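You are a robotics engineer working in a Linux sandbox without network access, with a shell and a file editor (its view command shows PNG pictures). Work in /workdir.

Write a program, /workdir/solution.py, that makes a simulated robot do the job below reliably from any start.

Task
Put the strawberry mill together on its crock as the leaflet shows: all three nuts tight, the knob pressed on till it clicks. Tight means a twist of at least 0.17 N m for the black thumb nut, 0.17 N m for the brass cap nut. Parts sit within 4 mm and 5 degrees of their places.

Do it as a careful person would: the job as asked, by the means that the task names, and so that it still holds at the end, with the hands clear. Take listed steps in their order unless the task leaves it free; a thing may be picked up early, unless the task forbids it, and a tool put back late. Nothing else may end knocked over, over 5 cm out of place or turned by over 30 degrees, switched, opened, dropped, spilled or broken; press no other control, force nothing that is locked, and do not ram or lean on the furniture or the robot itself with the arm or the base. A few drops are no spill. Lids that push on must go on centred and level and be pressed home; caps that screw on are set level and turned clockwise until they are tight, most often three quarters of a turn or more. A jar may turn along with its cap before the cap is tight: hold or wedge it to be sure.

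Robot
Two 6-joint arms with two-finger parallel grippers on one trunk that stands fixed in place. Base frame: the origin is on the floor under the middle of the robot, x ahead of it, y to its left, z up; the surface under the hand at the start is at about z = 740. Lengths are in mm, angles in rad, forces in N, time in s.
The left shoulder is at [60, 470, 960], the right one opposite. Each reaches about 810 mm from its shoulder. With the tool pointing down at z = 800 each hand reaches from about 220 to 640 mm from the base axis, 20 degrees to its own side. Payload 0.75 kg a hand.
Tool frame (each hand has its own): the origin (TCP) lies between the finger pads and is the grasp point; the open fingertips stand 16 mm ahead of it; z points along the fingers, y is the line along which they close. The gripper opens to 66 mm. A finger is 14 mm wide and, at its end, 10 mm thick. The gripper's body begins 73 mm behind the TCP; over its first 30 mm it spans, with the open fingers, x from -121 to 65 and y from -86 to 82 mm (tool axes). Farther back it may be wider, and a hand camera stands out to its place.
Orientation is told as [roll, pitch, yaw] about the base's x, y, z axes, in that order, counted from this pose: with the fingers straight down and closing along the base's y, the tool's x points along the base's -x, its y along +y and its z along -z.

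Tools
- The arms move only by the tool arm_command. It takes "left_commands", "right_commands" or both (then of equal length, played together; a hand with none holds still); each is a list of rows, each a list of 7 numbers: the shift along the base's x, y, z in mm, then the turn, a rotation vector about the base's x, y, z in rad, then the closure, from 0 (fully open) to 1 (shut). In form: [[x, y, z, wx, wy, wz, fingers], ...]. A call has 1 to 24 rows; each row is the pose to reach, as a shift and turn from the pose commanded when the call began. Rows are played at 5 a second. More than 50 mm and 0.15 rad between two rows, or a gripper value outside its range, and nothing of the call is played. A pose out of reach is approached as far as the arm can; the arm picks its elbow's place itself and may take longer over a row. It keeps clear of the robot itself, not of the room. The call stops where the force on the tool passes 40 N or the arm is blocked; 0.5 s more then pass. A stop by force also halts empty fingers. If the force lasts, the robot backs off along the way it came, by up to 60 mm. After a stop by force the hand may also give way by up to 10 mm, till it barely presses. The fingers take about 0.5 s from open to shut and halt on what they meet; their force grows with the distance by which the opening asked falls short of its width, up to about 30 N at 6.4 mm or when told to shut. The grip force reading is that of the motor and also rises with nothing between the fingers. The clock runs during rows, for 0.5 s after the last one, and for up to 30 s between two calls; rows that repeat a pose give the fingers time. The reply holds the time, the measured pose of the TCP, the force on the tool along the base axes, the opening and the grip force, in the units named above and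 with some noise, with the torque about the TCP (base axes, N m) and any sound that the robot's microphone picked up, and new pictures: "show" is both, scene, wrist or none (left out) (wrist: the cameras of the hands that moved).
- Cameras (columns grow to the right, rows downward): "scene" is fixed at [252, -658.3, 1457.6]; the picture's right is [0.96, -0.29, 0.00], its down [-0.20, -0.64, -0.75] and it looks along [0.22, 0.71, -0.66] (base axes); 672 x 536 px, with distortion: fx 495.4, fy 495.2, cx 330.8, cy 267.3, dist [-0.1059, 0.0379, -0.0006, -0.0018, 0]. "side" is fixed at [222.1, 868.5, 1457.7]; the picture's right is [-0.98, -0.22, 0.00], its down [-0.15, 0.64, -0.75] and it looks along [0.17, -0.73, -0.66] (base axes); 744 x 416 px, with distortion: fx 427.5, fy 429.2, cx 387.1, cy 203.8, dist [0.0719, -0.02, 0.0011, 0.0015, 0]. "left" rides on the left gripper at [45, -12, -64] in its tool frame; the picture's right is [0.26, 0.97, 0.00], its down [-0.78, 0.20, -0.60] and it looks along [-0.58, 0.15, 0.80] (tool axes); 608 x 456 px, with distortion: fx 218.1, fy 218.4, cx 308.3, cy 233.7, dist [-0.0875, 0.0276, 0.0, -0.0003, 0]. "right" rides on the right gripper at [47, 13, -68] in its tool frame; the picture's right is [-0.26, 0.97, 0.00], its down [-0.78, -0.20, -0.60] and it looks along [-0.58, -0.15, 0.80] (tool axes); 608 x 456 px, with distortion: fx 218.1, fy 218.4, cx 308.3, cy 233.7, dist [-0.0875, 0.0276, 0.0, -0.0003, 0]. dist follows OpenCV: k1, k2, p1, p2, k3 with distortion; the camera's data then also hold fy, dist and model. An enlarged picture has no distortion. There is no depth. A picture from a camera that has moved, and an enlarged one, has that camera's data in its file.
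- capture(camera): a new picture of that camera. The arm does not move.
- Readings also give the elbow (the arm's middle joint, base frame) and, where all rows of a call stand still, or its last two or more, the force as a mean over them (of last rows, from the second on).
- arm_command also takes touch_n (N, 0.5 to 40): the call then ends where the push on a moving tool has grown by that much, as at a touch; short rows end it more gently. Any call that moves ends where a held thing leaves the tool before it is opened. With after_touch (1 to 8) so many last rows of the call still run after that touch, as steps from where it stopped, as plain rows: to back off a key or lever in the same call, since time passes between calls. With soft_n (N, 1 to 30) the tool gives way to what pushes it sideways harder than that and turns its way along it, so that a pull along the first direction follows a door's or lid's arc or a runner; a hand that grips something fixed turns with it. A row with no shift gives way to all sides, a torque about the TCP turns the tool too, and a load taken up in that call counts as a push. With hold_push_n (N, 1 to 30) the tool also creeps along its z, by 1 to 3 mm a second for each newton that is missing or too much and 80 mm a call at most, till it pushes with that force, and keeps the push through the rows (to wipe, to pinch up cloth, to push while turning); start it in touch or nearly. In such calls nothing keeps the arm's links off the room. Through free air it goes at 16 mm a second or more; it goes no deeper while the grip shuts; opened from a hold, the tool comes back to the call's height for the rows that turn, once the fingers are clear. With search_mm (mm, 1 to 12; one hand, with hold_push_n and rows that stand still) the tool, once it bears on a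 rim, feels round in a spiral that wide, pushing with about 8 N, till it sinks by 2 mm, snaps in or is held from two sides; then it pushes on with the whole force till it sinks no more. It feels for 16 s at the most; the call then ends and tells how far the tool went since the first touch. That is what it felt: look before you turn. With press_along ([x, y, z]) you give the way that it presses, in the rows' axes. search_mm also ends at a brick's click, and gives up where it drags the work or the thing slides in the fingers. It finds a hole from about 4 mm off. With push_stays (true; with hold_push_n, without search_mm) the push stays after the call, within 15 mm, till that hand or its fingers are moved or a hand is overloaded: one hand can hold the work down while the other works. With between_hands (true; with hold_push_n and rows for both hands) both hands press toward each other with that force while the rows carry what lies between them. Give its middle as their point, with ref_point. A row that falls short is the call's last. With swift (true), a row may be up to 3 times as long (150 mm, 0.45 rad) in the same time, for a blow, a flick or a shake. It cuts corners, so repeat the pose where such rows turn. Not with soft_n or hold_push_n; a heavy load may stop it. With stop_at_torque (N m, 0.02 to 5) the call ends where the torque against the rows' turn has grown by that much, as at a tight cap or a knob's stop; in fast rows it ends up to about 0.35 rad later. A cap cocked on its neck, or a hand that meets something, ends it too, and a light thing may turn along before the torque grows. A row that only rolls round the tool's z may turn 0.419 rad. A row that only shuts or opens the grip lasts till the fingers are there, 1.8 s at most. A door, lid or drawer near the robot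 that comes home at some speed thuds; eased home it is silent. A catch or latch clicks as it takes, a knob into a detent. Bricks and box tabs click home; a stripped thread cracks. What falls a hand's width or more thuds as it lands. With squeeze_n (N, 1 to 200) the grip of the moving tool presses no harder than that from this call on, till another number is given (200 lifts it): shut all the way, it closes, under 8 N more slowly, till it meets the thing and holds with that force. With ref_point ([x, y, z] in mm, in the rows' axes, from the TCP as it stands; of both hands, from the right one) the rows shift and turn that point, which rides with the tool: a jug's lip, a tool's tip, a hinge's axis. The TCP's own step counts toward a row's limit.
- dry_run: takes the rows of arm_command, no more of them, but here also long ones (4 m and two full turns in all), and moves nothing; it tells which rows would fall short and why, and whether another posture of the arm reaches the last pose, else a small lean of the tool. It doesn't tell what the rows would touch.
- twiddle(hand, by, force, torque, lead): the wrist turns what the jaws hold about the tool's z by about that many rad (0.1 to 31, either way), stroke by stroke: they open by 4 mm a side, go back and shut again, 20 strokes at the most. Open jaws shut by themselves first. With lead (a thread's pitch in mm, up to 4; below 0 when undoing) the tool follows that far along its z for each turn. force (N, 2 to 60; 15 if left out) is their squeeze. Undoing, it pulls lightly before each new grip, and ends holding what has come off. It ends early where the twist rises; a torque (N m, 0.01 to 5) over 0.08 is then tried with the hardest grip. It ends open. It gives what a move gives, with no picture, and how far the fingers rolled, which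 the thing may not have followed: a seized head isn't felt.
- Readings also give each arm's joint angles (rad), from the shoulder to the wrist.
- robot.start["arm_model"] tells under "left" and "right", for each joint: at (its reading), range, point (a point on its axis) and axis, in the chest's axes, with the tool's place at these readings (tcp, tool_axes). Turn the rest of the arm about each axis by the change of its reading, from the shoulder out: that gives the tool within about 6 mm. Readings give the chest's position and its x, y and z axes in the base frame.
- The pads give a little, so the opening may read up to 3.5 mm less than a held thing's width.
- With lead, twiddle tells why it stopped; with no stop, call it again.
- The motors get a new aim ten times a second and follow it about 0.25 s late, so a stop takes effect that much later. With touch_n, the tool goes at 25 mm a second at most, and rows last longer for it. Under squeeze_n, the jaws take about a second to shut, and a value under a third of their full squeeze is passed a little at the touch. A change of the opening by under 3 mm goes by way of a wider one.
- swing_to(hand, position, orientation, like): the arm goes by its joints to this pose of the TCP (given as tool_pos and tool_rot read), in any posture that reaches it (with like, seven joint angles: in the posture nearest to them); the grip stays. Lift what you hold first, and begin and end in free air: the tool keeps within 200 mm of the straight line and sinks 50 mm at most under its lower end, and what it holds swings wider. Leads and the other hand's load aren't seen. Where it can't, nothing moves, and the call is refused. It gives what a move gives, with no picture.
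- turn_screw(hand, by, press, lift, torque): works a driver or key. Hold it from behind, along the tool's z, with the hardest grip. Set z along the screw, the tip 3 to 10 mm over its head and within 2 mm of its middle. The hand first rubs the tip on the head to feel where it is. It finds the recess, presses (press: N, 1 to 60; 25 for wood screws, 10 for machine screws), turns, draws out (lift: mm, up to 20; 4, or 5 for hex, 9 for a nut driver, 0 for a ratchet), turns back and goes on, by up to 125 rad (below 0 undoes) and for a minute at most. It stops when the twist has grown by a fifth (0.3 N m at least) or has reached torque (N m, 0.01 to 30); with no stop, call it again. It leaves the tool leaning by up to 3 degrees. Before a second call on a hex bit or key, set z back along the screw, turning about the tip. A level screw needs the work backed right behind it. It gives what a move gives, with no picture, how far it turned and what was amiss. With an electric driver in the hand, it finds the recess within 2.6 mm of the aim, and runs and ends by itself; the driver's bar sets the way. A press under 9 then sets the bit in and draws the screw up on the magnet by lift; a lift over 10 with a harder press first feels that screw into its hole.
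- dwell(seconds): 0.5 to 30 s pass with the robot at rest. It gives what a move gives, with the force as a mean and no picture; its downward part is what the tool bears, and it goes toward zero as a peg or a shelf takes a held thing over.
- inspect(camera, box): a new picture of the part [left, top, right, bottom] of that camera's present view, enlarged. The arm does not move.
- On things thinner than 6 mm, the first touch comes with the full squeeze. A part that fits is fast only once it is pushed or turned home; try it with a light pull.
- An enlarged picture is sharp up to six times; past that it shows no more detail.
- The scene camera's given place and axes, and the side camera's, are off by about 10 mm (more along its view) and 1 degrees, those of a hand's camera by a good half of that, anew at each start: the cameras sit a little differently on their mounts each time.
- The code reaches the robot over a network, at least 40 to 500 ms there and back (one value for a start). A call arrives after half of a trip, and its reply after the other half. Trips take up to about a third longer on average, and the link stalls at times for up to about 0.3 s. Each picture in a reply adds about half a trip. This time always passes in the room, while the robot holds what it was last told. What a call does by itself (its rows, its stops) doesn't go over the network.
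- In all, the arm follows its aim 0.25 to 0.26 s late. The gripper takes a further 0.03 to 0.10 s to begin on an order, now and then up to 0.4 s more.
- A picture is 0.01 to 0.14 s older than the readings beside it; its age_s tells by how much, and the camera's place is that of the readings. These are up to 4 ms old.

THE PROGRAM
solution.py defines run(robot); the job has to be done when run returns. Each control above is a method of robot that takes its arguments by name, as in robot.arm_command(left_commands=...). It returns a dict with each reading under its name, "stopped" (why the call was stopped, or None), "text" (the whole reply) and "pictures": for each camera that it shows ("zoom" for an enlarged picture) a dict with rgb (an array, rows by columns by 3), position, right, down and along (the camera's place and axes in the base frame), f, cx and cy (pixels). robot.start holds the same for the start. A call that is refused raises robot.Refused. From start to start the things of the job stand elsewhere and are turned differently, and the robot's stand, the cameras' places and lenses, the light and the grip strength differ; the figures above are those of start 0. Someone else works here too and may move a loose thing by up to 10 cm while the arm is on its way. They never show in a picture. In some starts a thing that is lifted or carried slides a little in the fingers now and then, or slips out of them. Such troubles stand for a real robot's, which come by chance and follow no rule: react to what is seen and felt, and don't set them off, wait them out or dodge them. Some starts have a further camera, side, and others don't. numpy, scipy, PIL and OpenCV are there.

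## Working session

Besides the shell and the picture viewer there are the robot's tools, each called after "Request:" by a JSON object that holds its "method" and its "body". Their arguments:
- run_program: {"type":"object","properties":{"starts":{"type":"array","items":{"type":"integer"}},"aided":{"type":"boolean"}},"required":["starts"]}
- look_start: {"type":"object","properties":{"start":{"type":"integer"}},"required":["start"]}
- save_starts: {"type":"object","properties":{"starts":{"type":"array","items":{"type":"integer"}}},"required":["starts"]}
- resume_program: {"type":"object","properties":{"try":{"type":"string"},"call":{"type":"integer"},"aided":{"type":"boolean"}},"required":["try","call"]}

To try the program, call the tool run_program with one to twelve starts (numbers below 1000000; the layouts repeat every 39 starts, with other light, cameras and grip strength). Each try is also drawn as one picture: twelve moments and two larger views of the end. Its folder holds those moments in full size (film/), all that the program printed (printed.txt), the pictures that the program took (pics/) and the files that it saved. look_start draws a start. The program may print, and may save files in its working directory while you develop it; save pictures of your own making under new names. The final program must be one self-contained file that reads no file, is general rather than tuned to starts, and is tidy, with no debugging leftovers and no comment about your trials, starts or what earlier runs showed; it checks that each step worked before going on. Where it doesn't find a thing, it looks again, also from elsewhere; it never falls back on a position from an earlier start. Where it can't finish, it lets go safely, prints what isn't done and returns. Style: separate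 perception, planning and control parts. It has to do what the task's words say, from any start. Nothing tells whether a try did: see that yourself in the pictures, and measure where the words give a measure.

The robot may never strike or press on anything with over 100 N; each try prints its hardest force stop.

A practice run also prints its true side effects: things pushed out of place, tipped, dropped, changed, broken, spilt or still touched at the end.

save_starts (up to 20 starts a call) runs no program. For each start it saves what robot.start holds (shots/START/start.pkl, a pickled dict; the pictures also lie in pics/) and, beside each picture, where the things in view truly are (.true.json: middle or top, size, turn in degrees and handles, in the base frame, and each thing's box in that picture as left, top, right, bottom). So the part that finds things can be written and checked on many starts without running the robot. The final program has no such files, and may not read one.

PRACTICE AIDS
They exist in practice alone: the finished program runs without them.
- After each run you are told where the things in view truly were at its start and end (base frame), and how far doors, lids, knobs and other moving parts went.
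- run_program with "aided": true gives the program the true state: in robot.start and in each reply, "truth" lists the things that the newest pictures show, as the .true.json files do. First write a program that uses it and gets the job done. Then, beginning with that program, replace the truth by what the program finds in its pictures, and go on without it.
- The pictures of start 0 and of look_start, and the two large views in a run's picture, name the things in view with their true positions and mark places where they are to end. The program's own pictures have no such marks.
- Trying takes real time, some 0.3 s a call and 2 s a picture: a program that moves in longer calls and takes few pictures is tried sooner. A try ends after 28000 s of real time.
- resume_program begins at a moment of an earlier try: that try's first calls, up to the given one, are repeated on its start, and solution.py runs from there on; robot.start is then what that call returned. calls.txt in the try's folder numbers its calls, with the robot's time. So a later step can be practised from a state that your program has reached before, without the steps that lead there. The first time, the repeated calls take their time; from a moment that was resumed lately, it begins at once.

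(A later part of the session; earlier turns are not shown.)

```bash
cd /workdir; cat src/00_head.py src/10_shape.py src/15_parts.py src/20_fit.py
```

```text
"""Assemble the strawberry mill on its crock.

The file has five parts: geometry, the parts' shapes, perception, control and
planning, followed by the job itself.  Lengths are in mm, angles in rad.  A pose
is a 4 x 4 matrix; a part's frame has its origin in the middle of its underside
and z up.
"""
import copy
import itertools

import cv2
import numpy as np
from scipy import ndimage
from scipy.spatial import ConvexHull, cKDTree
from scipy.spatial.transform import Rotation

# =============================================================================
# Geometry
# =============================================================================

DEG = np.pi / 180
UP = np.array([0.0, 0.0, 1.0])
FINGERS_DOWN = np.diag([-1.0, 1.0, -1.0])


def unit(v):
    v = np.asarray(v, float)
    return v / np.maximum(np.linalg.norm(v, axis=-1, keepdims=True), 1e-9)


def norm(v):
    return float(np.linalg.norm(v))


def wrap(angle, period=2 * np.pi):
    return (angle + period / 2) % period - period / 2


def turn(vector):
    """Rotation matrix of a rotation vector."""
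    return cv2.Rodrigues(np.asarray(vector, float))[0]


def turn_of(matrix):
    """Rotation vector of a rotation matrix."""
    return Rotation.from_matrix(matrix[:3, :3]).as_rotvec()


def about_z(angle):
    return turn([0, 0, angle])


def turn_between(a, b):
    """The smallest rotation that takes direction a to direction b."""
    a, b = unit(a), unit(b)
    axis = np.cross(a, b)
    return turn(unit(axis) * np.arctan2(norm(axis), a @ b))


def pose(position=(0, 0, 0), rotation=None):
    result = np.eye(4)
    result[:3, 3] = position
    if rotation is not None:
        result[:3, :3] = rotation
    return result


def standing(x, y, z, yaw=0.0):
    return pose((x, y, z), about_z(yaw))


def inverse(frame):
    return pose(-frame[:3, :3].T @ frame[:3, 3], frame[:3, :3].T)


def carry(frame, points):
    """Points given in a frame, expressed in that frame's parent."""
    return np.asarray(points, float) @ frame[:3, :3].T + frame[:3, 3]


def shifted(frame, by):
    return pose(frame[:3, 3] + by, frame[:3, :3])


def turned_about(frame, point, rotation):
    return pose(point + rotation @ (frame[:3, 3] - point), rotation @ frame[:3, :3])


def move_about(centre, vector):
    """The move made of a shift and a turn about centre."""
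    rotation = turn(vector[3:])
    return pose(centre + vector[:3] - rotation @ centre, rotation)


def difference(frame, goal, centre):
    """The shift and the turn about centre that take a frame to its goal."""
    move = goal @ inverse(frame)
    return np.r_[carry(move, centre) - centre, turn_of(move)]


def yaw_of(frame):
    return float(np.arctan2(frame[1, 0], frame[0, 0]))


def tilt_of(frame):
    return float(np.arccos(np.clip(frame[2, 2], -1, 1)))


def heading(angle):
    return np.array([np.cos(angle), np.sin(angle), 0.0])


def bearing(vector):
    return float(np.arctan2(vector[1], vector[0]))


def skew(v):
    return np.array([[0, -v[2], v[1]], [v[2], 0, -v[0]], [-v[1], v[0], 0]])


# =============================================================================
# The parts' shapes
# =============================================================================

# A cue tells how the colour changes from a face across its edge, as a direction
# in (brightness, red over blue, red over green).  Its negative suits a hole.
CUES = np.array([(0, 0, 0), (0, 1, 0), (0, 0, -1), (0, -1, 0), (1, 0, 0), (-1, 0, 0)], float)
PLAIN, COOL, RED, WARM, DARK, BRIGHT = range(6)
SKIN = 0.3


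def cue_vectors(cues):
    cues = np.asarray(cues).astype(int)
    return CUES[np.abs(cues)] * np.sign(cues)[..., None]


class Shape:
    """A rigid body as the cameras see it: edges, round walls and solid matter.

    An edge sample is a row of point, tangent, weight and cue; outlines run anticlockwise.
    """

    def __init__(self, spacing, period=0.0):
        self.spacing = spacing
        self.period = period    # the turn after which it looks the same; 0 if it is round
        self.edges = np.zeros((0, 8))
        self.walls = []
        self.solids = []
        self._grid = self._surface = None
        self._clouds = {}

    @property
    def middle(self):
        return np.r_[np.mean([self.edges[:, 0].min(), self.edges[:, 0].max()]).round(), 0, self.edges[:, 2].mean()]

    def _line(self, a, b, weight, cue, least=1):
        count = max(least, round(norm(b - a) / self.spacing))
        along = (np.arange(count)[:, None] + 0.5) / count
        return np.c_[a + along * (b - a), np.tile([*unit(b - a), weight, cue], (count, 1))]

    def ring(self, radius, z, cue=PLAIN, weight=1.0, at=(0, 0), skip=None):
        """A level circular edge; skip(x, y) marks stretches where there is none."""
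        count = max(20, int(2 * np.pi * round(radius) / self.spacing))
        a = (np.arange(count) + 0.5) * 2 * np.pi / count
        x, y, one = at[0] + radius * np.cos(a), at[1] + radius * np.sin(a), np.ones(count)
        rows = np.c_[x, y, z * one, -np.sin(a), np.cos(a), 0 * one, weight * one, cue * one]
        self.edges = np.vstack([self.edges, rows if skip is None else rows[~skip(x, y)]])

    def path(self, corners, cue=PLAIN, weight=1.0):
        """Straight edges through the given corners."""
        corners = np.asarray(corners, float)
        self.edges = np.vstack([self.edges] + [self._line(a, b, weight, cue) for a, b in zip(corners, corners[1:])])

    def outline(self, corners, z, cue=PLAIN, weight=1.0, closed=True):
        self.path([(x, y, z) for x, y in list(corners) + list(corners[:closed])], cue, weight)

    def wall(self, r0, z0, r1, z1, cue=PLAIN, weight=1.0, at=(0, 0)):
        """A round wall, whose outline depends on the viewpoint."""
        self.walls.append((np.array(at, float), r0, z0, r1, z1, weight, cue))

    def lathe(self, profile, at=(0, 0)):
        """Solid matter: a polygon of (radius, z) turned about an upright axis."""
        profile = np.array(profile, float)
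        reach = profile[:, 0].max()
        low = (at[0] - reach, at[1] - reach, profile[:, 1].min())
        high = (at[0] + reach, at[1] + reach, profile[:, 1].max())
        mirrored = np.where(profile[:, :1] == 0, profile - (2, 0), profile)
        self.solids.append((low, high, lambda x, y, z: within(mirrored, np.hypot(x - at[0], y - at[1]), z)))

    def rod(self, radius, z0, z1, at=(0, 0)):
        self.lathe([(0, z0), (radius, z0), (radius, z1), (0, z1)], at)

    def prism(self, corners, z0, z1, holes=()):
        """Solid matter: a polygon raised from z0 to z1, less round holes (x, y, radius)."""
        corners = np.array(corners, float)

        def inside(x, y, z):
            solid = within(corners, x, y) & (z > z0 + SKIN) & (z < z1 - SKIN)
            for hx, hy, radius in holes:
                solid &= np.hypot(x - hx, y - hy) > radius + SKIN
            return solid
        self.solids.append(((*corners.min(0), z0), (*corners.max(0), z1), inside))

    def hull(self, corners):
        """Solid matter: the convex hull of some corners."""
        corners = np.array(corners, float)
        faces = ConvexHull(corners).equations

        def inside(x, y, z):
            return np.all([a * x + b * y + c * z + d < -SKIN for a, b, c, d in faces], axis=0)
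        self.solids.append((corners.min(0), corners.max(0), inside))

    def pin(self, radius, z0, z1, chamfer, weight=1.0, at=(0, 0)):
        """An upright round pin with a chamfered end."""
        self.wall(radius, z0, radius, z1 - chamfer, PLAIN, weight, at)
        self.ring(radius, z1 - chamfer, PLAIN, weight * 0.6, at)
        self.ring(radius - chamfer, z1, PLAIN, weight * 0.6, at)
        self.rod(radius, z0, z1 - chamfer / 2, at)

    def edges_from(self, eye):
        """All edge samples, with the outlines of round walls as seen from eye."""
        rows = [self.edges]
        for at, r0, z0, r1, z1, weight, cue in self.walls:
            away = eye[:2] - at
            cosine = (r0 + (r1 - r0) * (eye[2] - z0) / (z1 - z0)) / max(norm(away), 1e-6)
            for side in (1, -1) if abs(cosine) < 0.9 else ():
                out = heading(bearing(away) + side * np.arccos(cosine))
                rows.append(self._line((*at, z0) + r0 * out, (*at, z1) + r1 * out, weight, cue * side, 3))
        return np.vstack(rows)

    def grid(self):
        """The solid matter as (lowest corner, cell size, boolean cells)."""
        if self._grid is None:
            low = np.min([s[0] for s in self.solids], axis=0) - 2
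            high = np.max([s[1] for s in self.solids], axis=0) + 2
            cell = 0.5 if np.prod(high - low) < 6e5 else 1.0 if np.prod(high - low) < 5e6 else 4.0
            low, high = low - cell, high + cell
            axes = [np.arange(a, b, cell) + cell / 2 for a, b in zip(low, high)]
            cells = np.zeros([len(a) for a in axes], bool)
            for a, b, inside in self.solids:
                span = [slice(*np.searchsorted(axis, (u, v))) for axis, u, v in zip(axes, a, b)]
                cells[tuple(span)] |= inside(*np.meshgrid(*[x[s] for x, s in zip(axes, span)], indexing='ij'))
            self._grid = low, cell, cells
        return self._grid

    def surface(self):
        """A search tree of points that cover the surface."""
        if self._surface is None:
            low, cell, cells = self.grid()
            index = np.argwhere(cells & ~ndimage.binary_erosion(cells))
            self._surface = cKDTree(low + cell * (index[np.unique(index // 2 @ (1e8, 1e4, 1), return_index=True)[1]] + 0.5))
        return self._surface

    def cloud(self, spacing):
        if spacing not in self._clouds:
            points = self.surface().data
            self._clouds[spacing] = points[np.unique(np.floor(points / spacing) @ (1e8, 1e4, 1), return_index=True)[1]]
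        return self._clouds[spacing]

    def contains(self, points):
        low, cell, cells = self.grid()
        index = np.clip(((points - low) / cell).astype(int), 0, np.array(cells.shape) - 1)
        return cells[index[..., 0], index[..., 1], index[..., 2]]

    def hides(self, points, eye):
        """Which of the points this body hides from eye (all in its own frame)."""
        low, cell, cells = self.grid()
        high = low + cell * np.array(cells.shape)
        ray = unit(eye - points)
        ray[np.abs(ray) < 1e-6] = 1e-6
        a, b = (low - points) / ray, (high - points) / ray
        enter = np.maximum(np.minimum(a, b).max(1), 1.2)
        leave = np.minimum(np.maximum(a, b).min(1), np.linalg.norm(eye - points, axis=1))
        crossing = np.flatnonzero(leave > enter)
        hidden = np.zeros(len(points), bool)
        if len(crossing):
            enter, leave = enter[crossing, None], leave[crossing, None]
            steps = enter + (leave - enter) * np.linspace(0, 1, int((leave - enter).max() / cell / 1.3) + 2)
            hidden[crossing] = self.contains(points[crossing, None] + steps[..., None] * ray[crossing, None]).any(1)
        return hidden


def within(polygon, x, y):
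    """Which points lie inside a polygon by more than the skin's depth."""
    scale = 10
    low = polygon.min(0) - 1
    size = ((polygon.max(0) + 1 - low) * scale).astype(int)
    mask = np.zeros(size[::-1], np.uint8)
    cv2.fillPoly(mask, [np.round((polygon - low) * scale).astype(np.int32)], 1)
    deep = cv2.distanceTransform(mask, cv2.DIST_L2, 3) > SKIN * scale
    column = np.clip(((x - low[0]) * scale).astype(int), 0, size[0] - 1)
    row = np.clip(((y - low[1]) * scale).astype(int), 0, size[1] - 1)
    return deep[row, column]


def rectangle(x0, x1, y0, y1):
    return [(x0, y0), (x1, y0), (x1, y1), (x0, y1)]


def arc(radius, start, end, count, at=(0, 0)):
    return [(at[0] + radius * np.cos(a), at[1] + radius * np.sin(a)) for a in np.linspace(start, end, count)]


def hexagon(across_flats, phase=0.0):
    return arc(across_flats / np.sqrt(3), phase, phase + 300 * DEG, 6)


def crock_shape():
    s = Shape(1.5, np.pi)
    s.ring(69, 105, COOL, skip=lambda x, y: abs(y) < 22)
    s.ring(62.8, 105, -BRIGHT)
    s.wall(69, 8, 69, 100, weight=0.5)
    s.lathe([(0, 0), (63, 0), (69, 6), (69, 105), (65.9, 106), (62.8, 105), (62.8, 6), (0, 6)])
    ridge = [(14.35, 106), (17.35, 110.6), (21.9, 110.5)]
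    for k in (1, -1):
        s.path([(k * 101.9, -k * 19, 102.8), (k * 101.9, k * 19, 102.8)], COOL, 2)
        s.prism(rectangle(k * 64, k * 101.5, -20.6, 20.6), 94, 104.5)
        for j in (1, -1):
            for y, z in ridge:
                s.path([(k * 76.5, j * y, z), (k * 99.5, j * y, z)], weight=2)
            for x in (76, 99.9):
                s.path([(k * x, j * y, z) for y, z in ridge], weight=2)
            s.hull([(k * x, j * y, z) for x in (76, 99.9) for y, z in ridge + [(14.5, 104), (19, 104)]])
    return s


def hopper_shape():
    s = Shape(1.5, np.pi)
    s.ring(68, 49, COOL, skip=lambda x, y: abs(y) < 15)
    s.ring(57.7, 49, -COOL)
    s.ring(46.65, 2.9, COOL)
    s.ring(36.8, 2.9, -COOL)
    s.ring(68, 45.2, weight=0.3, skip=lambda x, y: abs(y) < 15)
    s.lathe([(36.8, 0), (48.7, 0), (60.5, 45.2), (68, 45.2), (68, 49), (57.7, 49), (46.65, 2.9), (36.8, 2.9)])
    for k in (1, -1):
        s.outline([(k * 66.5, -k * 13.3), (k * 99.8, -k * 13.3), (k * 99.8, k * 13.3), (k * 66.5, k * 13.3)],
                  48.6, COOL, closed=False)
        s.prism(rectangle(k * 63, k * 99.8, -13.3, 13.3), 45.2, 48.6)
        s.pin(2.9, 48.6, 62.8, 0.9, at=(k * STUD_X, 0))
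    return s


def sieve_shape():
    s = Shape(0.8)
    s.ring(45, 3, COOL)
    s.ring(45, 0, weight=0.3)
    s.rod(45, 0, 3)
    s.pin(5.6, 3, 21, 2.0)
    return s


def paddle_shape():
    s = Shape(0.7, np.pi)
    s.ring(10.3, 24)
    s.wall(10.3, 6, 10.3, 24, weight=0.5)
    s.rod(10.3, 0, 24)
    s.wall(6, 24, 6, 52)
    s.ring(6, 52, weight=0.5)
    s.rod(6, 0, 52)
    corners = hexagon(9.6, -30 * DEG)
    s.outline(corners, 60)
    s.prism(corners, 51, 60)
    for x, y in corners:
        s.path([(x, y, 52), (x, y, 60)])
    s.pin(2.85, 60, 67, 0.8)
    for start in (0, np.pi):
        rim = np.c_[arc(42, start, start + 120.5 * DEG, 13), np.linspace(3, 19, 13)]
        hub = rim * (0.25, 0.25, 1)
        s.path([hub[0], *rim, hub[-1]], DARK)
        for k in range(0, 12, 2):
            patch = np.vstack([rim[k:k + 3], hub[k:k + 3]])
            s.hull(np.vstack([patch - (0, 0, 0.5), patch - (0, 0, 3)]))
    return s


def bar_shape():
    s = Shape(1.0, np.pi)
    corners = rectangle(-100, 100, -13, 13)
    holes = [(0, 0, 6.3), (STUD_X, 0, 3.5), (-STUD_X, 0, 3.5)]
    s.outline(corners, 6, RED)
    s.outline(corners, 0, RED, 0.5)
    for x, y, radius in holes:
        s.ring(radius, 6, -RED, at=(x, y))
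    s.prism(corners, 0, 6, holes)
    return s


def nut_shape():
    s = Shape(0.5)
    s.ring(12.1, 14, COOL)
    s.ring(3.25, 14, DARK)
    s.wall(12.4, 4.4, 12.4, 13.5, DARK)
    s.ring(12.4, 4.4, DARK, 0.5)
    s.lathe([(0, 0), (8, 0), (8, 4.4), (12.4, 4.4), (12.4, 14), (0, 14)])
    return s


def drum_shape(radius, height, cue):
< truncated lines 399-518 >
...                                   (cv2.TERM_CRITERIA_COUNT, 30, 0))
        flat = flat.reshape(-1, 2)
        return unit(np.c_[flat, np.ones(len(flat))] @ self.frame[:3, :3].T)

    def shows(self, pixels, margin=2):
        return ((pixels >= margin) & (pixels <= (self.width - 1 - margin, self.height - 1 - margin))).all(-1)

    def pixels_per_mm(self, point):
        return self.focal[0] / max((point - self.eye) @ self.frame[:3, 2], 20.0)

    def tones(self, blur):
        """Brightness and two colour contrasts, on a scale that is fair to dark things."""
        if blur not in self._tones:
            r, g, b = cv2.split(np.log(cv2.GaussianBlur(self.rgb.astype(np.float32), (0, 0), blur) + 30))
            self._tones[blur] = cv2.merge([(r + g + b) / 3, 0.9 * (r - b), 0.9 * (r - g)])
        return self._tones[blur]

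    def sample(self, image, pixels):
        pixels = pixels.astype(np.float32)
        return cv2.remap(image, pixels[..., 0], pixels[..., 1], cv2.INTER_LINEAR, borderMode=cv2.BORDER_REPLICATE)


class Body:
    """A shape at a pose."""

    def __init__(self, shape, frame):
        self.shape, self.frame = shape, frame

    def hides(self, points, eye):
        back = inverse(self.frame)
        return self.shape.hides(carry(back, points), carry(back, eye))

    def distances(self, points, most):
        """How far the points are from the surface, up to a limit."""
        tree, local = self.shape.surface(), carry(inverse(self.frame), points)
        near = np.all((local > tree.mins - most) & (local < tree.maxes + most), axis=1)
        found = np.full(len(points), float(most))
        found[near] = np.minimum(tree.query(local[near], distance_upper_bound=most)[0], most)
        return found

    def moved(self, move):
        return Body(self.shape, move @ self.frame)

    @property
    def middle(self):
        return carry(self.frame, self.shape.middle)


def visible_edges(picture, bodies, blockers=(), limit=500):
    """Samples of the bodies' edges that the picture should show."""
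    found = []
    for body in bodies:
        rows = body.shape.edges_from(carry(inverse(body.frame), picture.eye))
        found.append(np.c_[carry(body.frame, rows[:, :3]), rows[:, 3:6] @ body.frame[:3, :3].T, rows[:, 6:]])
    found = np.vstack(found)
    found = found[picture.shows(picture.project(found[:, :3]), 3)]
    found = found[np.abs(np.sum(unit(found[:, :3] - picture.eye) * found[:, 3:6], 1)) < 0.97]
    found = thinned(found, 2 * limit)
    for body in [*blockers, *bodies]:
        found = found[~body.hides(found[:, :3], picture.eye)]
    return thinned(found, limit)


def thinned(rows, limit):
    return rows if len(rows) <= limit else rows[np.linspace(0, len(rows) - 1, limit).astype(int)]


def pixel_normals(picture, edges):
    pixels = picture.project(edges[:, :3])
    along = unit(picture.project(edges[:, :3] + 0.1 * edges[:, 3:6]) - pixels)
    return pixels, np.c_[-along[:, 1], along[:, 0]]


EDGE_HALF = 0.035


def agreement(change, cues):
    """1 where a change of colour goes the cue's way, 0 where it goes against it."""
    return np.clip(0.6 + np.sum(change * cues, -1) / 0.06, 0, 1) + 0.3 * ~np.any(cues, axis=-1)


def edges_across(picture, pixels, normals, cues, reach, blur, most=6):
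    """Edges met along each normal: their offsets in pixels and their clearness from 0 to 1."""
    step = max(0.5, blur / 2)
    count = int(reach / step) + 3
    offsets = np.arange(-count, count + 1) * step
    line = pixels[:, None] + offsets[None, :, None] * normals[:, None]
    aside = np.c_[normals[:, 1], -normals[:, 0]][:, None] * 1.6 * blur
    left, middle, right = (picture.sample(picture.tones(blur), line + k * aside) for k in (-1, 0, 1))
    change = np.gradient((left + middle + right) / 3, step, axis=1) * blur * 2.5
    slope = np.linalg.norm(change, axis=2)
    askew = np.linalg.norm(right - left, axis=2) / 3.2 * 2.5
    a, b, c = slope[:, :-2], slope[:, 1:-1], slope[:, 2:]
    strength = np.maximum(b - 1.5 * askew[:, 1:-1], 0)
    clearness = strength ** 2 / (strength ** 2 + EDGE_HALF ** 2) * (0.7 + 0.3 * strength / (strength + 0.2))
    clearness *= agreement(change[:, 1:-1], cue_vectors(cues)[:, None])
    clearness *= (b >= a) & (b > c) & picture.shows(line[:, 1:-1], 1)
    place = offsets[1:-1] + step * 0.5 * (a - c) / np.minimum(a - 2 * b + c, -1e-9) * (clearness > 0)
    best = np.argsort(-clearness, axis=1)[:, :most]
    return np.take_along_axis(place, best, 1), np.take_along_axis(clearness, best, 1)


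class EdgeEvidence:
    """The edges found in one picture near the predicted edges of some bodies."""

    def __init__(self, picture, bodies, blockers, centre, reach_mm, limit):
        edges = visible_edges(picture, bodies, blockers, limit)
        self.points, self.weights, self.count = edges[:, :3], edges[:, 6], len(edges)
        if self.count < 8:
            return
        depth = np.maximum((self.points - picture.eye) @ picture.frame[:3, 2], 20)
        self.scale = picture.focal[0] / depth
        reach = float(np.clip(reach_mm * np.median(self.scale), 3, 60))
        blur = 0.8 if reach < 9 else 1.3 if reach < 22 else 2.2
        pixels, normals = pixel_normals(picture, edges)
        self.offsets, self.clearness = edges_across(picture, pixels, normals, edges[:, 7], reach, blur)
        gradient = np.column_stack([np.sum((picture.project(self.points + 0.05 * axis) - pixels) * normals, 1) / 0.05
                                    for axis in np.eye(3)])
        self.jacobian = np.c_[gradient, np.cross(self.points - centre, gradient)]

    def pull(self, move, spread_mm):
        """For a trial move: each sample's miss in pixels, its support and its spread in pixels."""
        spread = np.maximum(spread_mm * self.scale, 0.7)
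        miss = self.offsets - (self.jacobian @ move)[:, None]
        near = self.clearness * np.exp(-0.5 * (miss / spread[:, None]) ** 2)
        total = near.sum(1)
        return (near * miss).sum(1) / (total + 1e-9), near.max(1), spread


class Fit:
    """The outcome of fitting: the move that was found and how well the edges agree."""

    def __init__(self, move, score, count, information, centre):
        self.move, self.score, self.count = move, score, count
        self.information, self.centre = information, centre


def refine(views, bodies, centre, prior, reach, finest=0.15, limit=400, start=None):
    """Move the bodies together till their edges lie on the pictures' edges.

    views holds (picture, blocking bodies); prior is the 6 x 6 information matrix
    of the move, a shift and a turn about centre.
    """
    total = np.zeros(6) if start is None else np.array(start, float)
    reaches = [reach]
    while reaches[-1] > 5 * finest:
        reaches.append(reaches[-1] / 2.2)
    score, count, information = 0.0, 0, prior
    for reach in reaches + reaches[-1:]:
        move = move_about(centre, total)
        moved = [b.moved(move) for b in bodies]
        evidence = [EdgeEvidence(p, moved, blockers, centre + total[:3], reach, limit) for p, blockers in views]
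        evidence = [e for e in evidence if e.count >= 8]
        if not evidence:
            return Fit(move, 0.0, 0, 0 * prior, centre)
        step = np.zeros(6)
        for spread in np.geomspace(reach / 2, max(reach / 4.5, finest), 7):
            information, push = prior.copy(), -prior @ (total + step)
            for e in evidence:
                miss, support, pixels = e.pull(step, spread)
                weight = e.weights * support / (support + 0.15) / pixels ** 2 * min(1.0, 80 / e.count)
                information += e.jacobian.T @ (e.jacobian * weight[:, None])
                push += e.jacobian.T @ (weight * miss)
            step += np.linalg.solve(information, push)
        total = np.r_[total[:3] + step[:3], turn_of(turn(step[3:]) @ turn(total[3:]))]
        count = sum(e.count for e in evidence)
        score = (sum(e.weights @ e.pull(step, 1.5 * finest)[1] for e in evidence)
                 / sum(e.weights.sum() for e in evidence))
    return Fit(move_about(centre, total), float(score), count, information - prior, centre + total[:3])


def loosely(shift, tilt, yaw=None, axis=UP):
    """Information matrix for a move of about this shift, tilt of the axis and turn about it."""
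    along = np.outer(axis, axis)
    information = np.zeros((6, 6))
    information[:3, :3] = np.diag(np.ones(3) / np.square(shift))
    information[3:, 3:] = (np.eye(3) - along) / tilt ** 2 + along / (yaw or tilt) ** 2
    return information


class EdgeMaps:
    """How well each pixel of a shrunk picture suits an edge of a given cue and direction."""

    def __init__(self, picture, shrink, span):
        tones = picture.tones(0.8)
        if shrink > 1:
            tones = cv2.resize(tones, None, fx=1 / shrink, fy=1 / shrink, interpolation=cv2.INTER_AREA)
        self.gx, self.gy = (cv2.Sobel(tones, cv2.CV_32F, *order) / 4 for order in ((1, 0), (0, 1)))
        xx, yy, xy = (self.gx * self.gx).sum(2), (self.gy * self.gy).sum(2), (self.gx * self.gy).sum(2)
        energy = np.hypot(xx - yy, 2 * xy)
        self.angle = 0.5 * np.arctan2(2 * xy, xx - yy)
        self.clearness = energy / (energy + (2.2 * EDGE_HALF) ** 2)
        self.span, self.made = span, {}

    def windows(self, cue, direction):
        """Indexed by row and column, the square of the map around that pixel."""
        key = (abs(cue), (direction + 8 * (cue < 0)) % (16 if cue else 8))
        if key not in self.made:
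            angle = key[1] * np.pi / 8
            match = self.clearness * np.exp(-0.5 * (wrap(self.angle - angle, np.pi) / (14 * DEG)) ** 2)
            match = match * agreement(self.gx * np.cos(angle) + self.gy * np.sin(angle), CUES[key[0]])
            wide = cv2.dilate(match.astype(np.float32), np.ones((3, 3), np.uint8))
            wide = cv2.GaussianBlur(wide, (0, 0), 1.0) - cv2.blur(wide, (21, 21)) * 0.5
            self.made[key] = np.lib.stride_tricks.sliding_window_view(
                np.pad(wide, (self.span, self.span + 2)), (2 * self.span + 1,) * 2)
        return self.made[key]


def spaced(limit, step, period=None):
    """Values from -limit to limit, or right round if that covers the period."""
    if period and 2 * limit >= period:
        count = int(np.ceil(period / step))
        return wrap(np.arange(count) * period / count, period)
    count = int(limit / step + 0.6)
    return np.arange(-count, count + 1) * step


class Doubt:
    """How far a thing may be from where it is expected: across and along the view, tilted and turned."""

    def __init__(self, shift, depth=3.0, tilt=0.4 * DEG, yaw=3 * DEG, pivot=None):
        self.shift, self.depth, self.tilt, self.yaw, self.pivot = shift, depth, tilt, yaw, pivot


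def trial_moves(picture, bodies, blockers, centre, doubt, size, grain):
    """The turns and depths worth trying, each with the edges that would then be seen."""
    axis, sight = bodies[0].frame[:3, 2], centre - picture.eye
    step = 2.5 * grain / size
    tilts = [(a, b, 0) for a, b in itertools.product(spaced(doubt.tilt, 2 * step), repeat=2)
             if np.hypot(a, b) < doubt.tilt + step]
    shown, edges = None, None
    for yaw in spaced(doubt.yaw, step, bodies[0].shape.period) if bodies[0].shape.period else [0]:
        if shown is None or abs(yaw - shown) > 12 * DEG:
            shown, move = yaw, move_about(centre, np.r_[0, 0, 0, axis * yaw])
            edges = visible_edges(picture, [b.moved(move) for b in bodies], blockers, 140)
        for tilt, depth in itertools.product(tilts, spaced(doubt.depth, step * norm(sight))):
            lean = move_about(centre, np.r_[unit(sight) * depth, bodies[0].frame[:3, :3] @ tilt])
            rest = lean @ move_about(centre, np.r_[0, 0, 0, axis * (yaw - shown)])
            if len(edges) >= 12:
                yield rest @ move, np.c_[carry(rest, edges[:, :3]), edges[:, 3:6] @ rest[:3, :3].T, edges[:, 6:]]


def search(picture, trials, centre, reach, grain, keep):
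    """Slide each trial's edges across the picture; give the moves that match best."""
    shrink = max(1, int(grain * picture.pixels_per_mm(centre)))
    span = int(np.ceil(reach * picture.pixels_per_mm(centre) / shrink))
    maps = EdgeMaps(picture, shrink, span)
    middle, found = picture.project(centre), []
    for move, edges in trials:
        pixels, normals = pixel_normals(picture, edges)
        directions = np.round(np.arctan2(normals[:, 1], normals[:, 0]) / (np.pi / 8)).astype(int)
        scores = np.zeros((2 * span + 1,) * 2, np.float32)
        for k in np.flatnonzero(picture.shows(pixels)):
            column, row = ((pixels[k] + 0.5) / shrink).astype(int)
            scores += np.float32(edges[k, 6]) * maps.windows(int(edges[k, 7]), directions[k])[row, column]
        scores /= edges[:, 6].sum()
        peaks = np.argwhere(scores == cv2.dilate(scores, np.ones((5, 5), np.uint8)))
        found += [(scores[v, u], u, v, move) for v, u in peaks[np.argsort(-scores[tuple(peaks.T)])[:2]]]
    moves = []
    for _, u, v, move in sorted(found, key=lambda f: -f[0])[:keep]:
        ray = picture.rays(middle + shrink * np.array([u - span, v - span]))[0]
        moves.append(turned_about(move, picture.eye, turn_between(centre - picture.eye, ray)))
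    return moves


def locate(picture, bodies, blockers, doubt):
    """Find some bodies, as one rigid whole, near where they are expected."""
    points = np.vstack([carry(b.frame, b.shape.edges[:, :3]) for b in bodies])
    shown = points[picture.shows(picture.project(points))]
    axis = bodies[0].frame[:3, 2]
    centre = bodies[0].middle if doubt.pivot is None else doubt.pivot
    if doubt.yaw < 10 * DEG and bodies[0].shape.period and len(shown):
        centre = shown.mean(0)
    best = Fit(np.eye(4), 0.0, 0, np.zeros((6, 6)), centre)
    if len(shown) < 12 or not picture.shows(picture.project(centre), -picture.width):
        return best
    size = np.sqrt(np.mean(np.sum((shown - centre) ** 2, 1))) * 1.2
    pixel = 1 / picture.pixels_per_mm(centre)
    grain = max(np.clip(size / 45, 0.4, 1.6), pixel, doubt.shift / 40, size * doubt.tilt / 14)
    prior = loosely(max(doubt.shift, doubt.depth), doubt.tilt / 2, doubt.yaw / 2, axis)
    trials = trial_moves(picture, bodies, blockers, centre, doubt, size, grain)
    for move in search(picture, trials, centre, doubt.shift, grain, 8 if doubt.tilt > 10 * DEG else 4):
        start = np.r_[carry(move, centre) - centre, turn_of(move)]
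        if doubt.yaw > 10 * DEG or doubt.tilt > 10 * DEG:
            lead = move_about(centre, np.r_[0, 0, 0, start[3:] if doubt.tilt > 10 * DEG else axis * (start[3:] @ axis)])
            start = difference(lead, move, centre)
        else:
            lead = np.eye(4)
        fit = refine([(picture, blockers)], [b.moved(lead) for b in bodies], centre, prior,
                     2.5 * grain, max(0.12, 0.4 * pixel), start=start)
        fit.move = fit.move @ lead
        best = max(best, fit, key=lambda f: f.score)
    return best
```

```bash
cd /workdir; sed -n 90,170p src/15_parts.py; sed -n 1,42p src/20_fit.py; cat src/25_map.py
```

```text
    return s


def drum_shape(radius, height, cue):
    """A plain upright cylinder with a chamfered top."""
    s = Shape(0.5)
    s.ring(radius - 1.2, height)
    s.ring(radius, height - 1.2, cue, 0.6)
    s.wall(radius, 0.5, radius, height - 1.2, cue)
    s.ring(radius, 0.5, cue, 0.5)
    s.lathe([(0, 0), (radius, 0), (radius, height - 1.2), (radius - 1.2, height), (0, height)])
    return s


def crank_shape():
    """The origin lies in the hexagon hole, and x points to the pin."""
    s = Shape(0.6, 2 * np.pi)
    half = arc(8.1, 0, 88.6 * DEG, 5, (58.0, 1.1)) + arc(5.25, 88.6 * DEG, np.pi, 5, (-5.9, 5.6))
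    corners = half + [(x, -y) for x, y in half[::-1]]
    s.outline(corners, 8, COOL)
    s.outline(corners, 0, weight=0.3)
    s.outline(hexagon(10.35, 30 * DEG), 8, -COOL)
    s.prism(corners, 0, 8, [(0, 0, 5.4)])
    s.pin(4.0, 8, 26, 1.7, at=(CRANK_ARM, 0))
    return s


def peg_shape(radius, height, chamfer):
    s = Shape(0.25)
    s.pin(radius, 0, height, chamfer)
    return s


def tray_shape(rests):
    """A tray, with x along its long side; rests holds the wooden pieces on it as (outline, height)."""
    s = Shape(3.0, 2 * np.pi)
    s.prism(rectangle(-160, 160, -120, 120), 0, 4)
    for k in (1, -1):
        s.prism(rectangle(k * 153, k * 160, -120, 120), 0, 17)
        s.prism(rectangle(-160, 160, k * 113, k * 120), 0, 17)
    for corners, height in rests:
        s.prism(corners, 0, height)
    return s


def leaflet_shape():
    """The board that leans back; the origin is the middle of its foot."""
    s = Shape(3.0, 2 * np.pi)
    s.hull([(x, y, z) for x, z in ((0, 0), (195, 0), (195, 268), (0, 6)) for y in (-215, 215)])
    return s


def finger_shape(side):
    """One finger of the shut gripper, in the tool's frame; side is the sign of its y."""
    front, rear, outer = (8.35, 0, 16), (-1.55, 0, 16), (8.35, 1.6, 16)
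    front_root, rear_root, outer_root = (18.3, 5.3, -35), (-22.4, 5.75, -45), (18.7, 23.9, -35)
    mirror = np.array([1, side, 1.0])
    s = Shape(0.8)
    s.path(np.array([front, rear]) * mirror, weight=3)
    for a, b, share in ((rear, rear_root, 0.7), (outer, outer_root, 0.6)):
        s.path(np.array([a, a + share * np.subtract(b, a)]) * mirror)
    s.hull(np.array([front, rear, outer, (-1.55, 1.6, 16), front_root, rear_root, outer_root, (-22.4, 26, -45),
                     (21, 7, -44), (21, 26, -44), (18, 7, -60), (18, 26, -60), (-22, 7, -60), (-22, 26, -60)]) * mirror)
    return s


STUD_X = 86.2
CRANK_ARM = 56.0
SHAPES = dict(crock=crock_shape(), hopper=hopper_shape(), sieve=sieve_shape(), paddle=paddle_shape(),
              bar=bar_shape(), nut=nut_shape(), crank=crank_shape(),
              cap=drum_shape(11.5, 17, WARM), knob=drum_shape(11, 34, RED))
SHAPES.update({'left tray': tray_shape([(rectangle(-90, -80, -65, -55), 20)]),
               'right tray': tray_shape([(rectangle(x - 5, x + 5, 0, 100), 16) for x in (-50, 50)]
                                        + [(rectangle(x - 5, x + 5, -85, -35), 16) for x in (65, 95)]),
               'leaflet': leaflet_shape(), 'second nut': SHAPES['nut']})
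SHAPES.update({'stud': peg_shape(2.9, 8.2, 0.9), 'thread': peg_shape(2.85, 7.4, 0.8), 'crank pin': peg_shape(4.0, 18, 1.7)})
FINGERS = {side: finger_shape(side) for side in (1, -1)}


def fingers_at(tool, gap):
    return [Body(shape, tool @ pose((0, side * gap / 2, 0))) for side, shape in FINGERS.items()]


# =============================================================================
# Perception
# =============================================================================

class Picture:
    """One camera picture, with the pose at which the camera is taken to be."""

    def __init__(self, data, frame=None):
        self.rgb = np.asarray(data['rgb'])
        self.height, self.width = self.rgb.shape[:2]
        self.focal = np.array([data['f'], data.get('fy', data['f'])], float)
        self.centre = np.array([data['cx'], data['cy']], float)
        self.distortion = np.array(data['dist'], float) if 'dist' in data else None
        axes = np.column_stack([data['right'], data['down'], data['along']])
        self.told = pose(data['position'], Rotation.from_matrix(axes).as_matrix())
        self.frame = self.told if frame is None else frame
        self._tones = {}

    @property
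    def eye(self):
        return self.frame[:3, 3]

    def project(self, points):
        """Pixels of points; those behind the camera land far outside the picture."""
        local = (np.asarray(points, float) - self.eye) @ self.frame[:3, :3]
        depth = local[..., 2]
        x, y = local[..., 0] / np.maximum(depth, 1e-3), local[..., 1] / np.maximum(depth, 1e-3)
        if self.distortion is not None:
            k1, k2, p1, p2 = self.distortion[:4]
            r2 = np.minimum(x * x + y * y, 4.0)
            gain = 1 + k1 * r2 + k2 * r2 * r2
            x, y = (x * gain + 2 * p1 * x * y + p2 * (r2 + 2 * x * x),
                    y * gain + p1 * (r2 + 2 * y * y) + 2 * p2 * x * y)
        pixels = np.stack([x, y], -1) * self.focal + self.centre
        return np.where(depth[..., None] > 1, np.clip(pixels, -1e4, 1e4), -1e4)

    def rays(self, pixels):
        flat = (np.asarray(pixels, float).reshape(-1, 1, 2) - self.centre) / self.focal
        if self.distortion is not None:
            flat = cv2.undistortPointsIter(flat, np.eye(3), self.distortion, None, None,


TABLE = 740.0
# How a part shows from above: its colour, the inner and outer radius of a ring, the height of its upper side,
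# and how much of the ring it fills.
LOOKS = dict(crock=('cream', 0, 69, 90, 0.6), hopper=('grey', 45, 68, 45, 0.8), bar=('red', 0, 100, 20, 0.16),
             sieve=('steel', 0, 44, 6, 0.9), paddle=('black', 0, 42, 14, 0.6), crank=('steel', 0, 24, 14, 0.45),
             knob=('red', 0, 12, 24, 0.9), cap=('brass', 0, 12, 12, 0.8), nut=('black', 0, 13, 12, 0.7))


def inside(edges, points):
    """How far some points lie within a convex outline, given by its line equations."""
    return np.min(-points[..., :2] @ edges[:, :2].T - edges[:, 2], axis=-1)


def ramp(value, low, high):
    return np.clip((value - low) / (high - low), 0, 1).astype(np.float32)


def colour_shares(picture):
    """For each colour that matters, how far each pixel has it.  Wood and trays are the measure."""
    r, g, b = cv2.split(np.log(cv2.GaussianBlur(picture.rgb.astype(np.float32), (0, 0), 0.8) + 8))
    warmth, redness, yellowness, light = r - b, r - g, 2 * g - r - b, (r + g + b) / 3
    top = (warmth > 0.32) & (warmth < 0.8) & (redness < 0.35) & picture.free
    top = top if top.sum() > 2000 else picture.free
    warmth, light = warmth / np.median(warmth[top]), light - np.median(light[top])
    yellowness -= np.percentile(yellowness[top], 15)
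    grey = ramp(warmth, 0.65, 0.3) * ramp(redness, -0.2, -0.1) * ramp(redness, 0.4, 0.2)
    warm = ramp(warmth, 0.6, 0.8) * ramp(redness, 0.5, 0.35)
    dark = ramp(light, -0.2, -0.7)
    return dict(grey=grey, steel=grey * (1 - 0.7 * dark), black=grey * (0.3 + 0.7 * dark), red=ramp(redness, 0.35, 0.7),
                cream=ramp(warmth, 0.85, 0.65) * ramp(warmth, 0.05, 0.3) * ramp(light, -0.9, -0.5),
                brass=ramp(g - b, 0.65, 1.0), yellow=warm * ramp(yellowness, 0.07, 0.15), top=warm)


def finger_mask(pictures):
    """The pixels that are dark in all of a hand's pictures: its own open fingers."""
    lightest = np.max([cv2.cvtColor(p.rgb, cv2.COLOR_RGB2GRAY) for p in pictures], axis=0)
    return (lightest < 0.45 * np.median(lightest[:len(lightest) // 3])).astype(np.uint8)


def silhouette(picture, body):
    """The pixels that a body covers, taken as convex."""
    mask = np.zeros(picture.rgb.shape[:2], np.uint8)
    points = carry(body.frame, body.shape.cloud(max(4.0, 5 * body.shape.spacing)))
    points = points[unit(points - picture.eye) @ picture.frame[:3, 2] > 0.4]
    if len(points) > 3:
        cv2.fillConvexPoly(mask, cv2.convexHull(picture.project(points).round().astype(np.int32)), 1)
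    return cv2.dilate(mask, np.ones((7, 7), np.uint8)) > 0


class TopView:
    """The table as seen from straight above, pieced together from pictures of the hands' cameras."""
    CELL = 2.5
    GRID = np.stack(np.meshgrid(np.arange(150, 950, CELL), np.arange(-700, 750, CELL), indexing='ij'), -1)

    def __init__(self, pictures):
        self.pictures = pictures

    def share(self, colour, height, known=()):
        """How much of a colour each cell shows at some height over the table, and whether it is seen at all."""
        points = np.dstack([self.GRID, np.full(self.GRID.shape[:2], TABLE + height)])
        total, weights = np.zeros((2, *self.GRID.shape[:2]), np.float32)
        for picture in self.pictures:
            free = picture.free & ~np.any([silhouette(picture, body) for body in known], axis=0)
            pixels = picture.project(points)
            weight = picture.shows(pixels) * picture.sample(free.astype(np.float32), pixels)
            weight *= np.maximum(-unit(points - picture.eye)[..., 2], 0) ** 10
            total += weight * picture.sample(colour_shares(picture)[colour], pixels)
            weights += weight
        return total / (weights + 1e-9), weights > 0.002

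    def patches(self, colour, height, least_area):
        """The corners of each large patch of a colour, the largest first."""
        share, seen = self.share(colour, height)
        mask = cv2.morphologyEx(((share > 0.5) & seen).astype(np.uint8), cv2.MORPH_OPEN, np.ones((3, 3), np.uint8))
        outlines = [self.GRID[o[:, 0, 1], o[:, 0, 0]].astype(np.float32)
                    for o in cv2.findContours(mask, cv2.RETR_EXTERNAL, cv2.CHAIN_APPROX_NONE)[0]]
        return sorted((o for o in outlines if cv2.contourArea(o) > least_area), key=cv2.contourArea, reverse=True)

    def table(self):
        """The edges of the table top, as line equations."""
        return ConvexHull(np.vstack(self.patches('top', 0, 2e4))).equations

    def trays(self):
        found = {}
        for outline in self.patches('yellow', 9, 2e4)[::-1]:
            corners = cv2.boxPoints(cv2.minAreaRect(outline))
            side = max(corners[1] - corners[0], corners[2] - corners[1], key=norm)
            x, y = corners.mean(0)
            found['left tray' if y > 0 else 'right tray'] = standing(x, y, TABLE, wrap(bearing(side), np.pi))
        return found

    def leaflet(self, known):
        """The pose of the leaflet's board, told by its pale foot on the wood."""
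        share, seen = self.share('top', 3, known)
        wood = np.where(seen, 2 * share - 1, 0)
        probes = np.array([(x, y, np.sign(-x)) for x in (-20, -6, 6, 20) for y in range(-200, 201, 20)]
                          + [(x, y, 2) for x in (6, 20) for y in (-235, -220, 220, 235)], float)
        places = self.GRID[150:300:2, 160:400:4].reshape(-1, 2)
        best = []
        for yaw in spaced(20 * DEG, 2 * DEG):
            cells = (places[:, None] + probes[:, :2] @ about_z(yaw)[:2, :2].T - self.GRID[0, 0]) / self.CELL
            scores = ndimage.map_coordinates(wood, cells.transpose(2, 0, 1), order=0) @ probes[:, 2]
            best.append((scores.max(), standing(*places[scores.argmax()], TABLE, yaw)))
        return max(best, key=lambda found: found[0])[1]

    def candidates(self, name, known, table, lift=0.0):
        """Places that look like a part, the likeliest first; known bodies are left out of the pictures."""
        colour, inner, radius, height, fill = LOOKS[name.split()[-1]]
        top, seen = self.share('top', height + lift, known)
        widest = (1.5 * radius + 15) / self.CELL
        far_from_top = ndimage.distance_transform_edt(np.pad((top < 0.7) & seen, 60, constant_values=True)) > widest
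        on_table = ndimage.distance_transform_edt(~far_from_top)[60:-60, 60:-60] > widest
        on_table &= inside(table, self.GRID) > 0
        share, seen = self.share(colour, height + lift, known)
        seen = (seen & on_table).astype(np.float32)
        span = np.arange(-int(radius / 2 + 6), int(radius / 2 + 6) + 1) * self.CELL
        away = np.hypot(*np.meshgrid(span, span))
        means = []
        for kernel, least in (((away >= inner) & (away < radius), 0.8), ((away > radius + 4) & (away < 1.25 * radius + 13), 0.3)):
            kernel = kernel.astype(np.float32) / kernel.sum()
            means.append(cv2.filter2D(share * seen, -1, kernel) / np.maximum(cv2.filter2D(seen, -1, kernel), least))
        response = (means[0] - 0.8 * means[1]) / fill * on_table
        peaks = (response == ndimage.maximum_filter(response, int(max(radius, 20) / self.CELL) * 2 + 1)) & (response > 0.2)
        print('candidates', name, np.sort(response[peaks])[::-1][:3], self.GRID[peaks][np.argsort(-response[peaks])][:3].tolist(), file=LOG)  #dev
        return [np.r_[place, TABLE] for place in self.GRID[peaks][np.argsort(-response[peaks])]]
```

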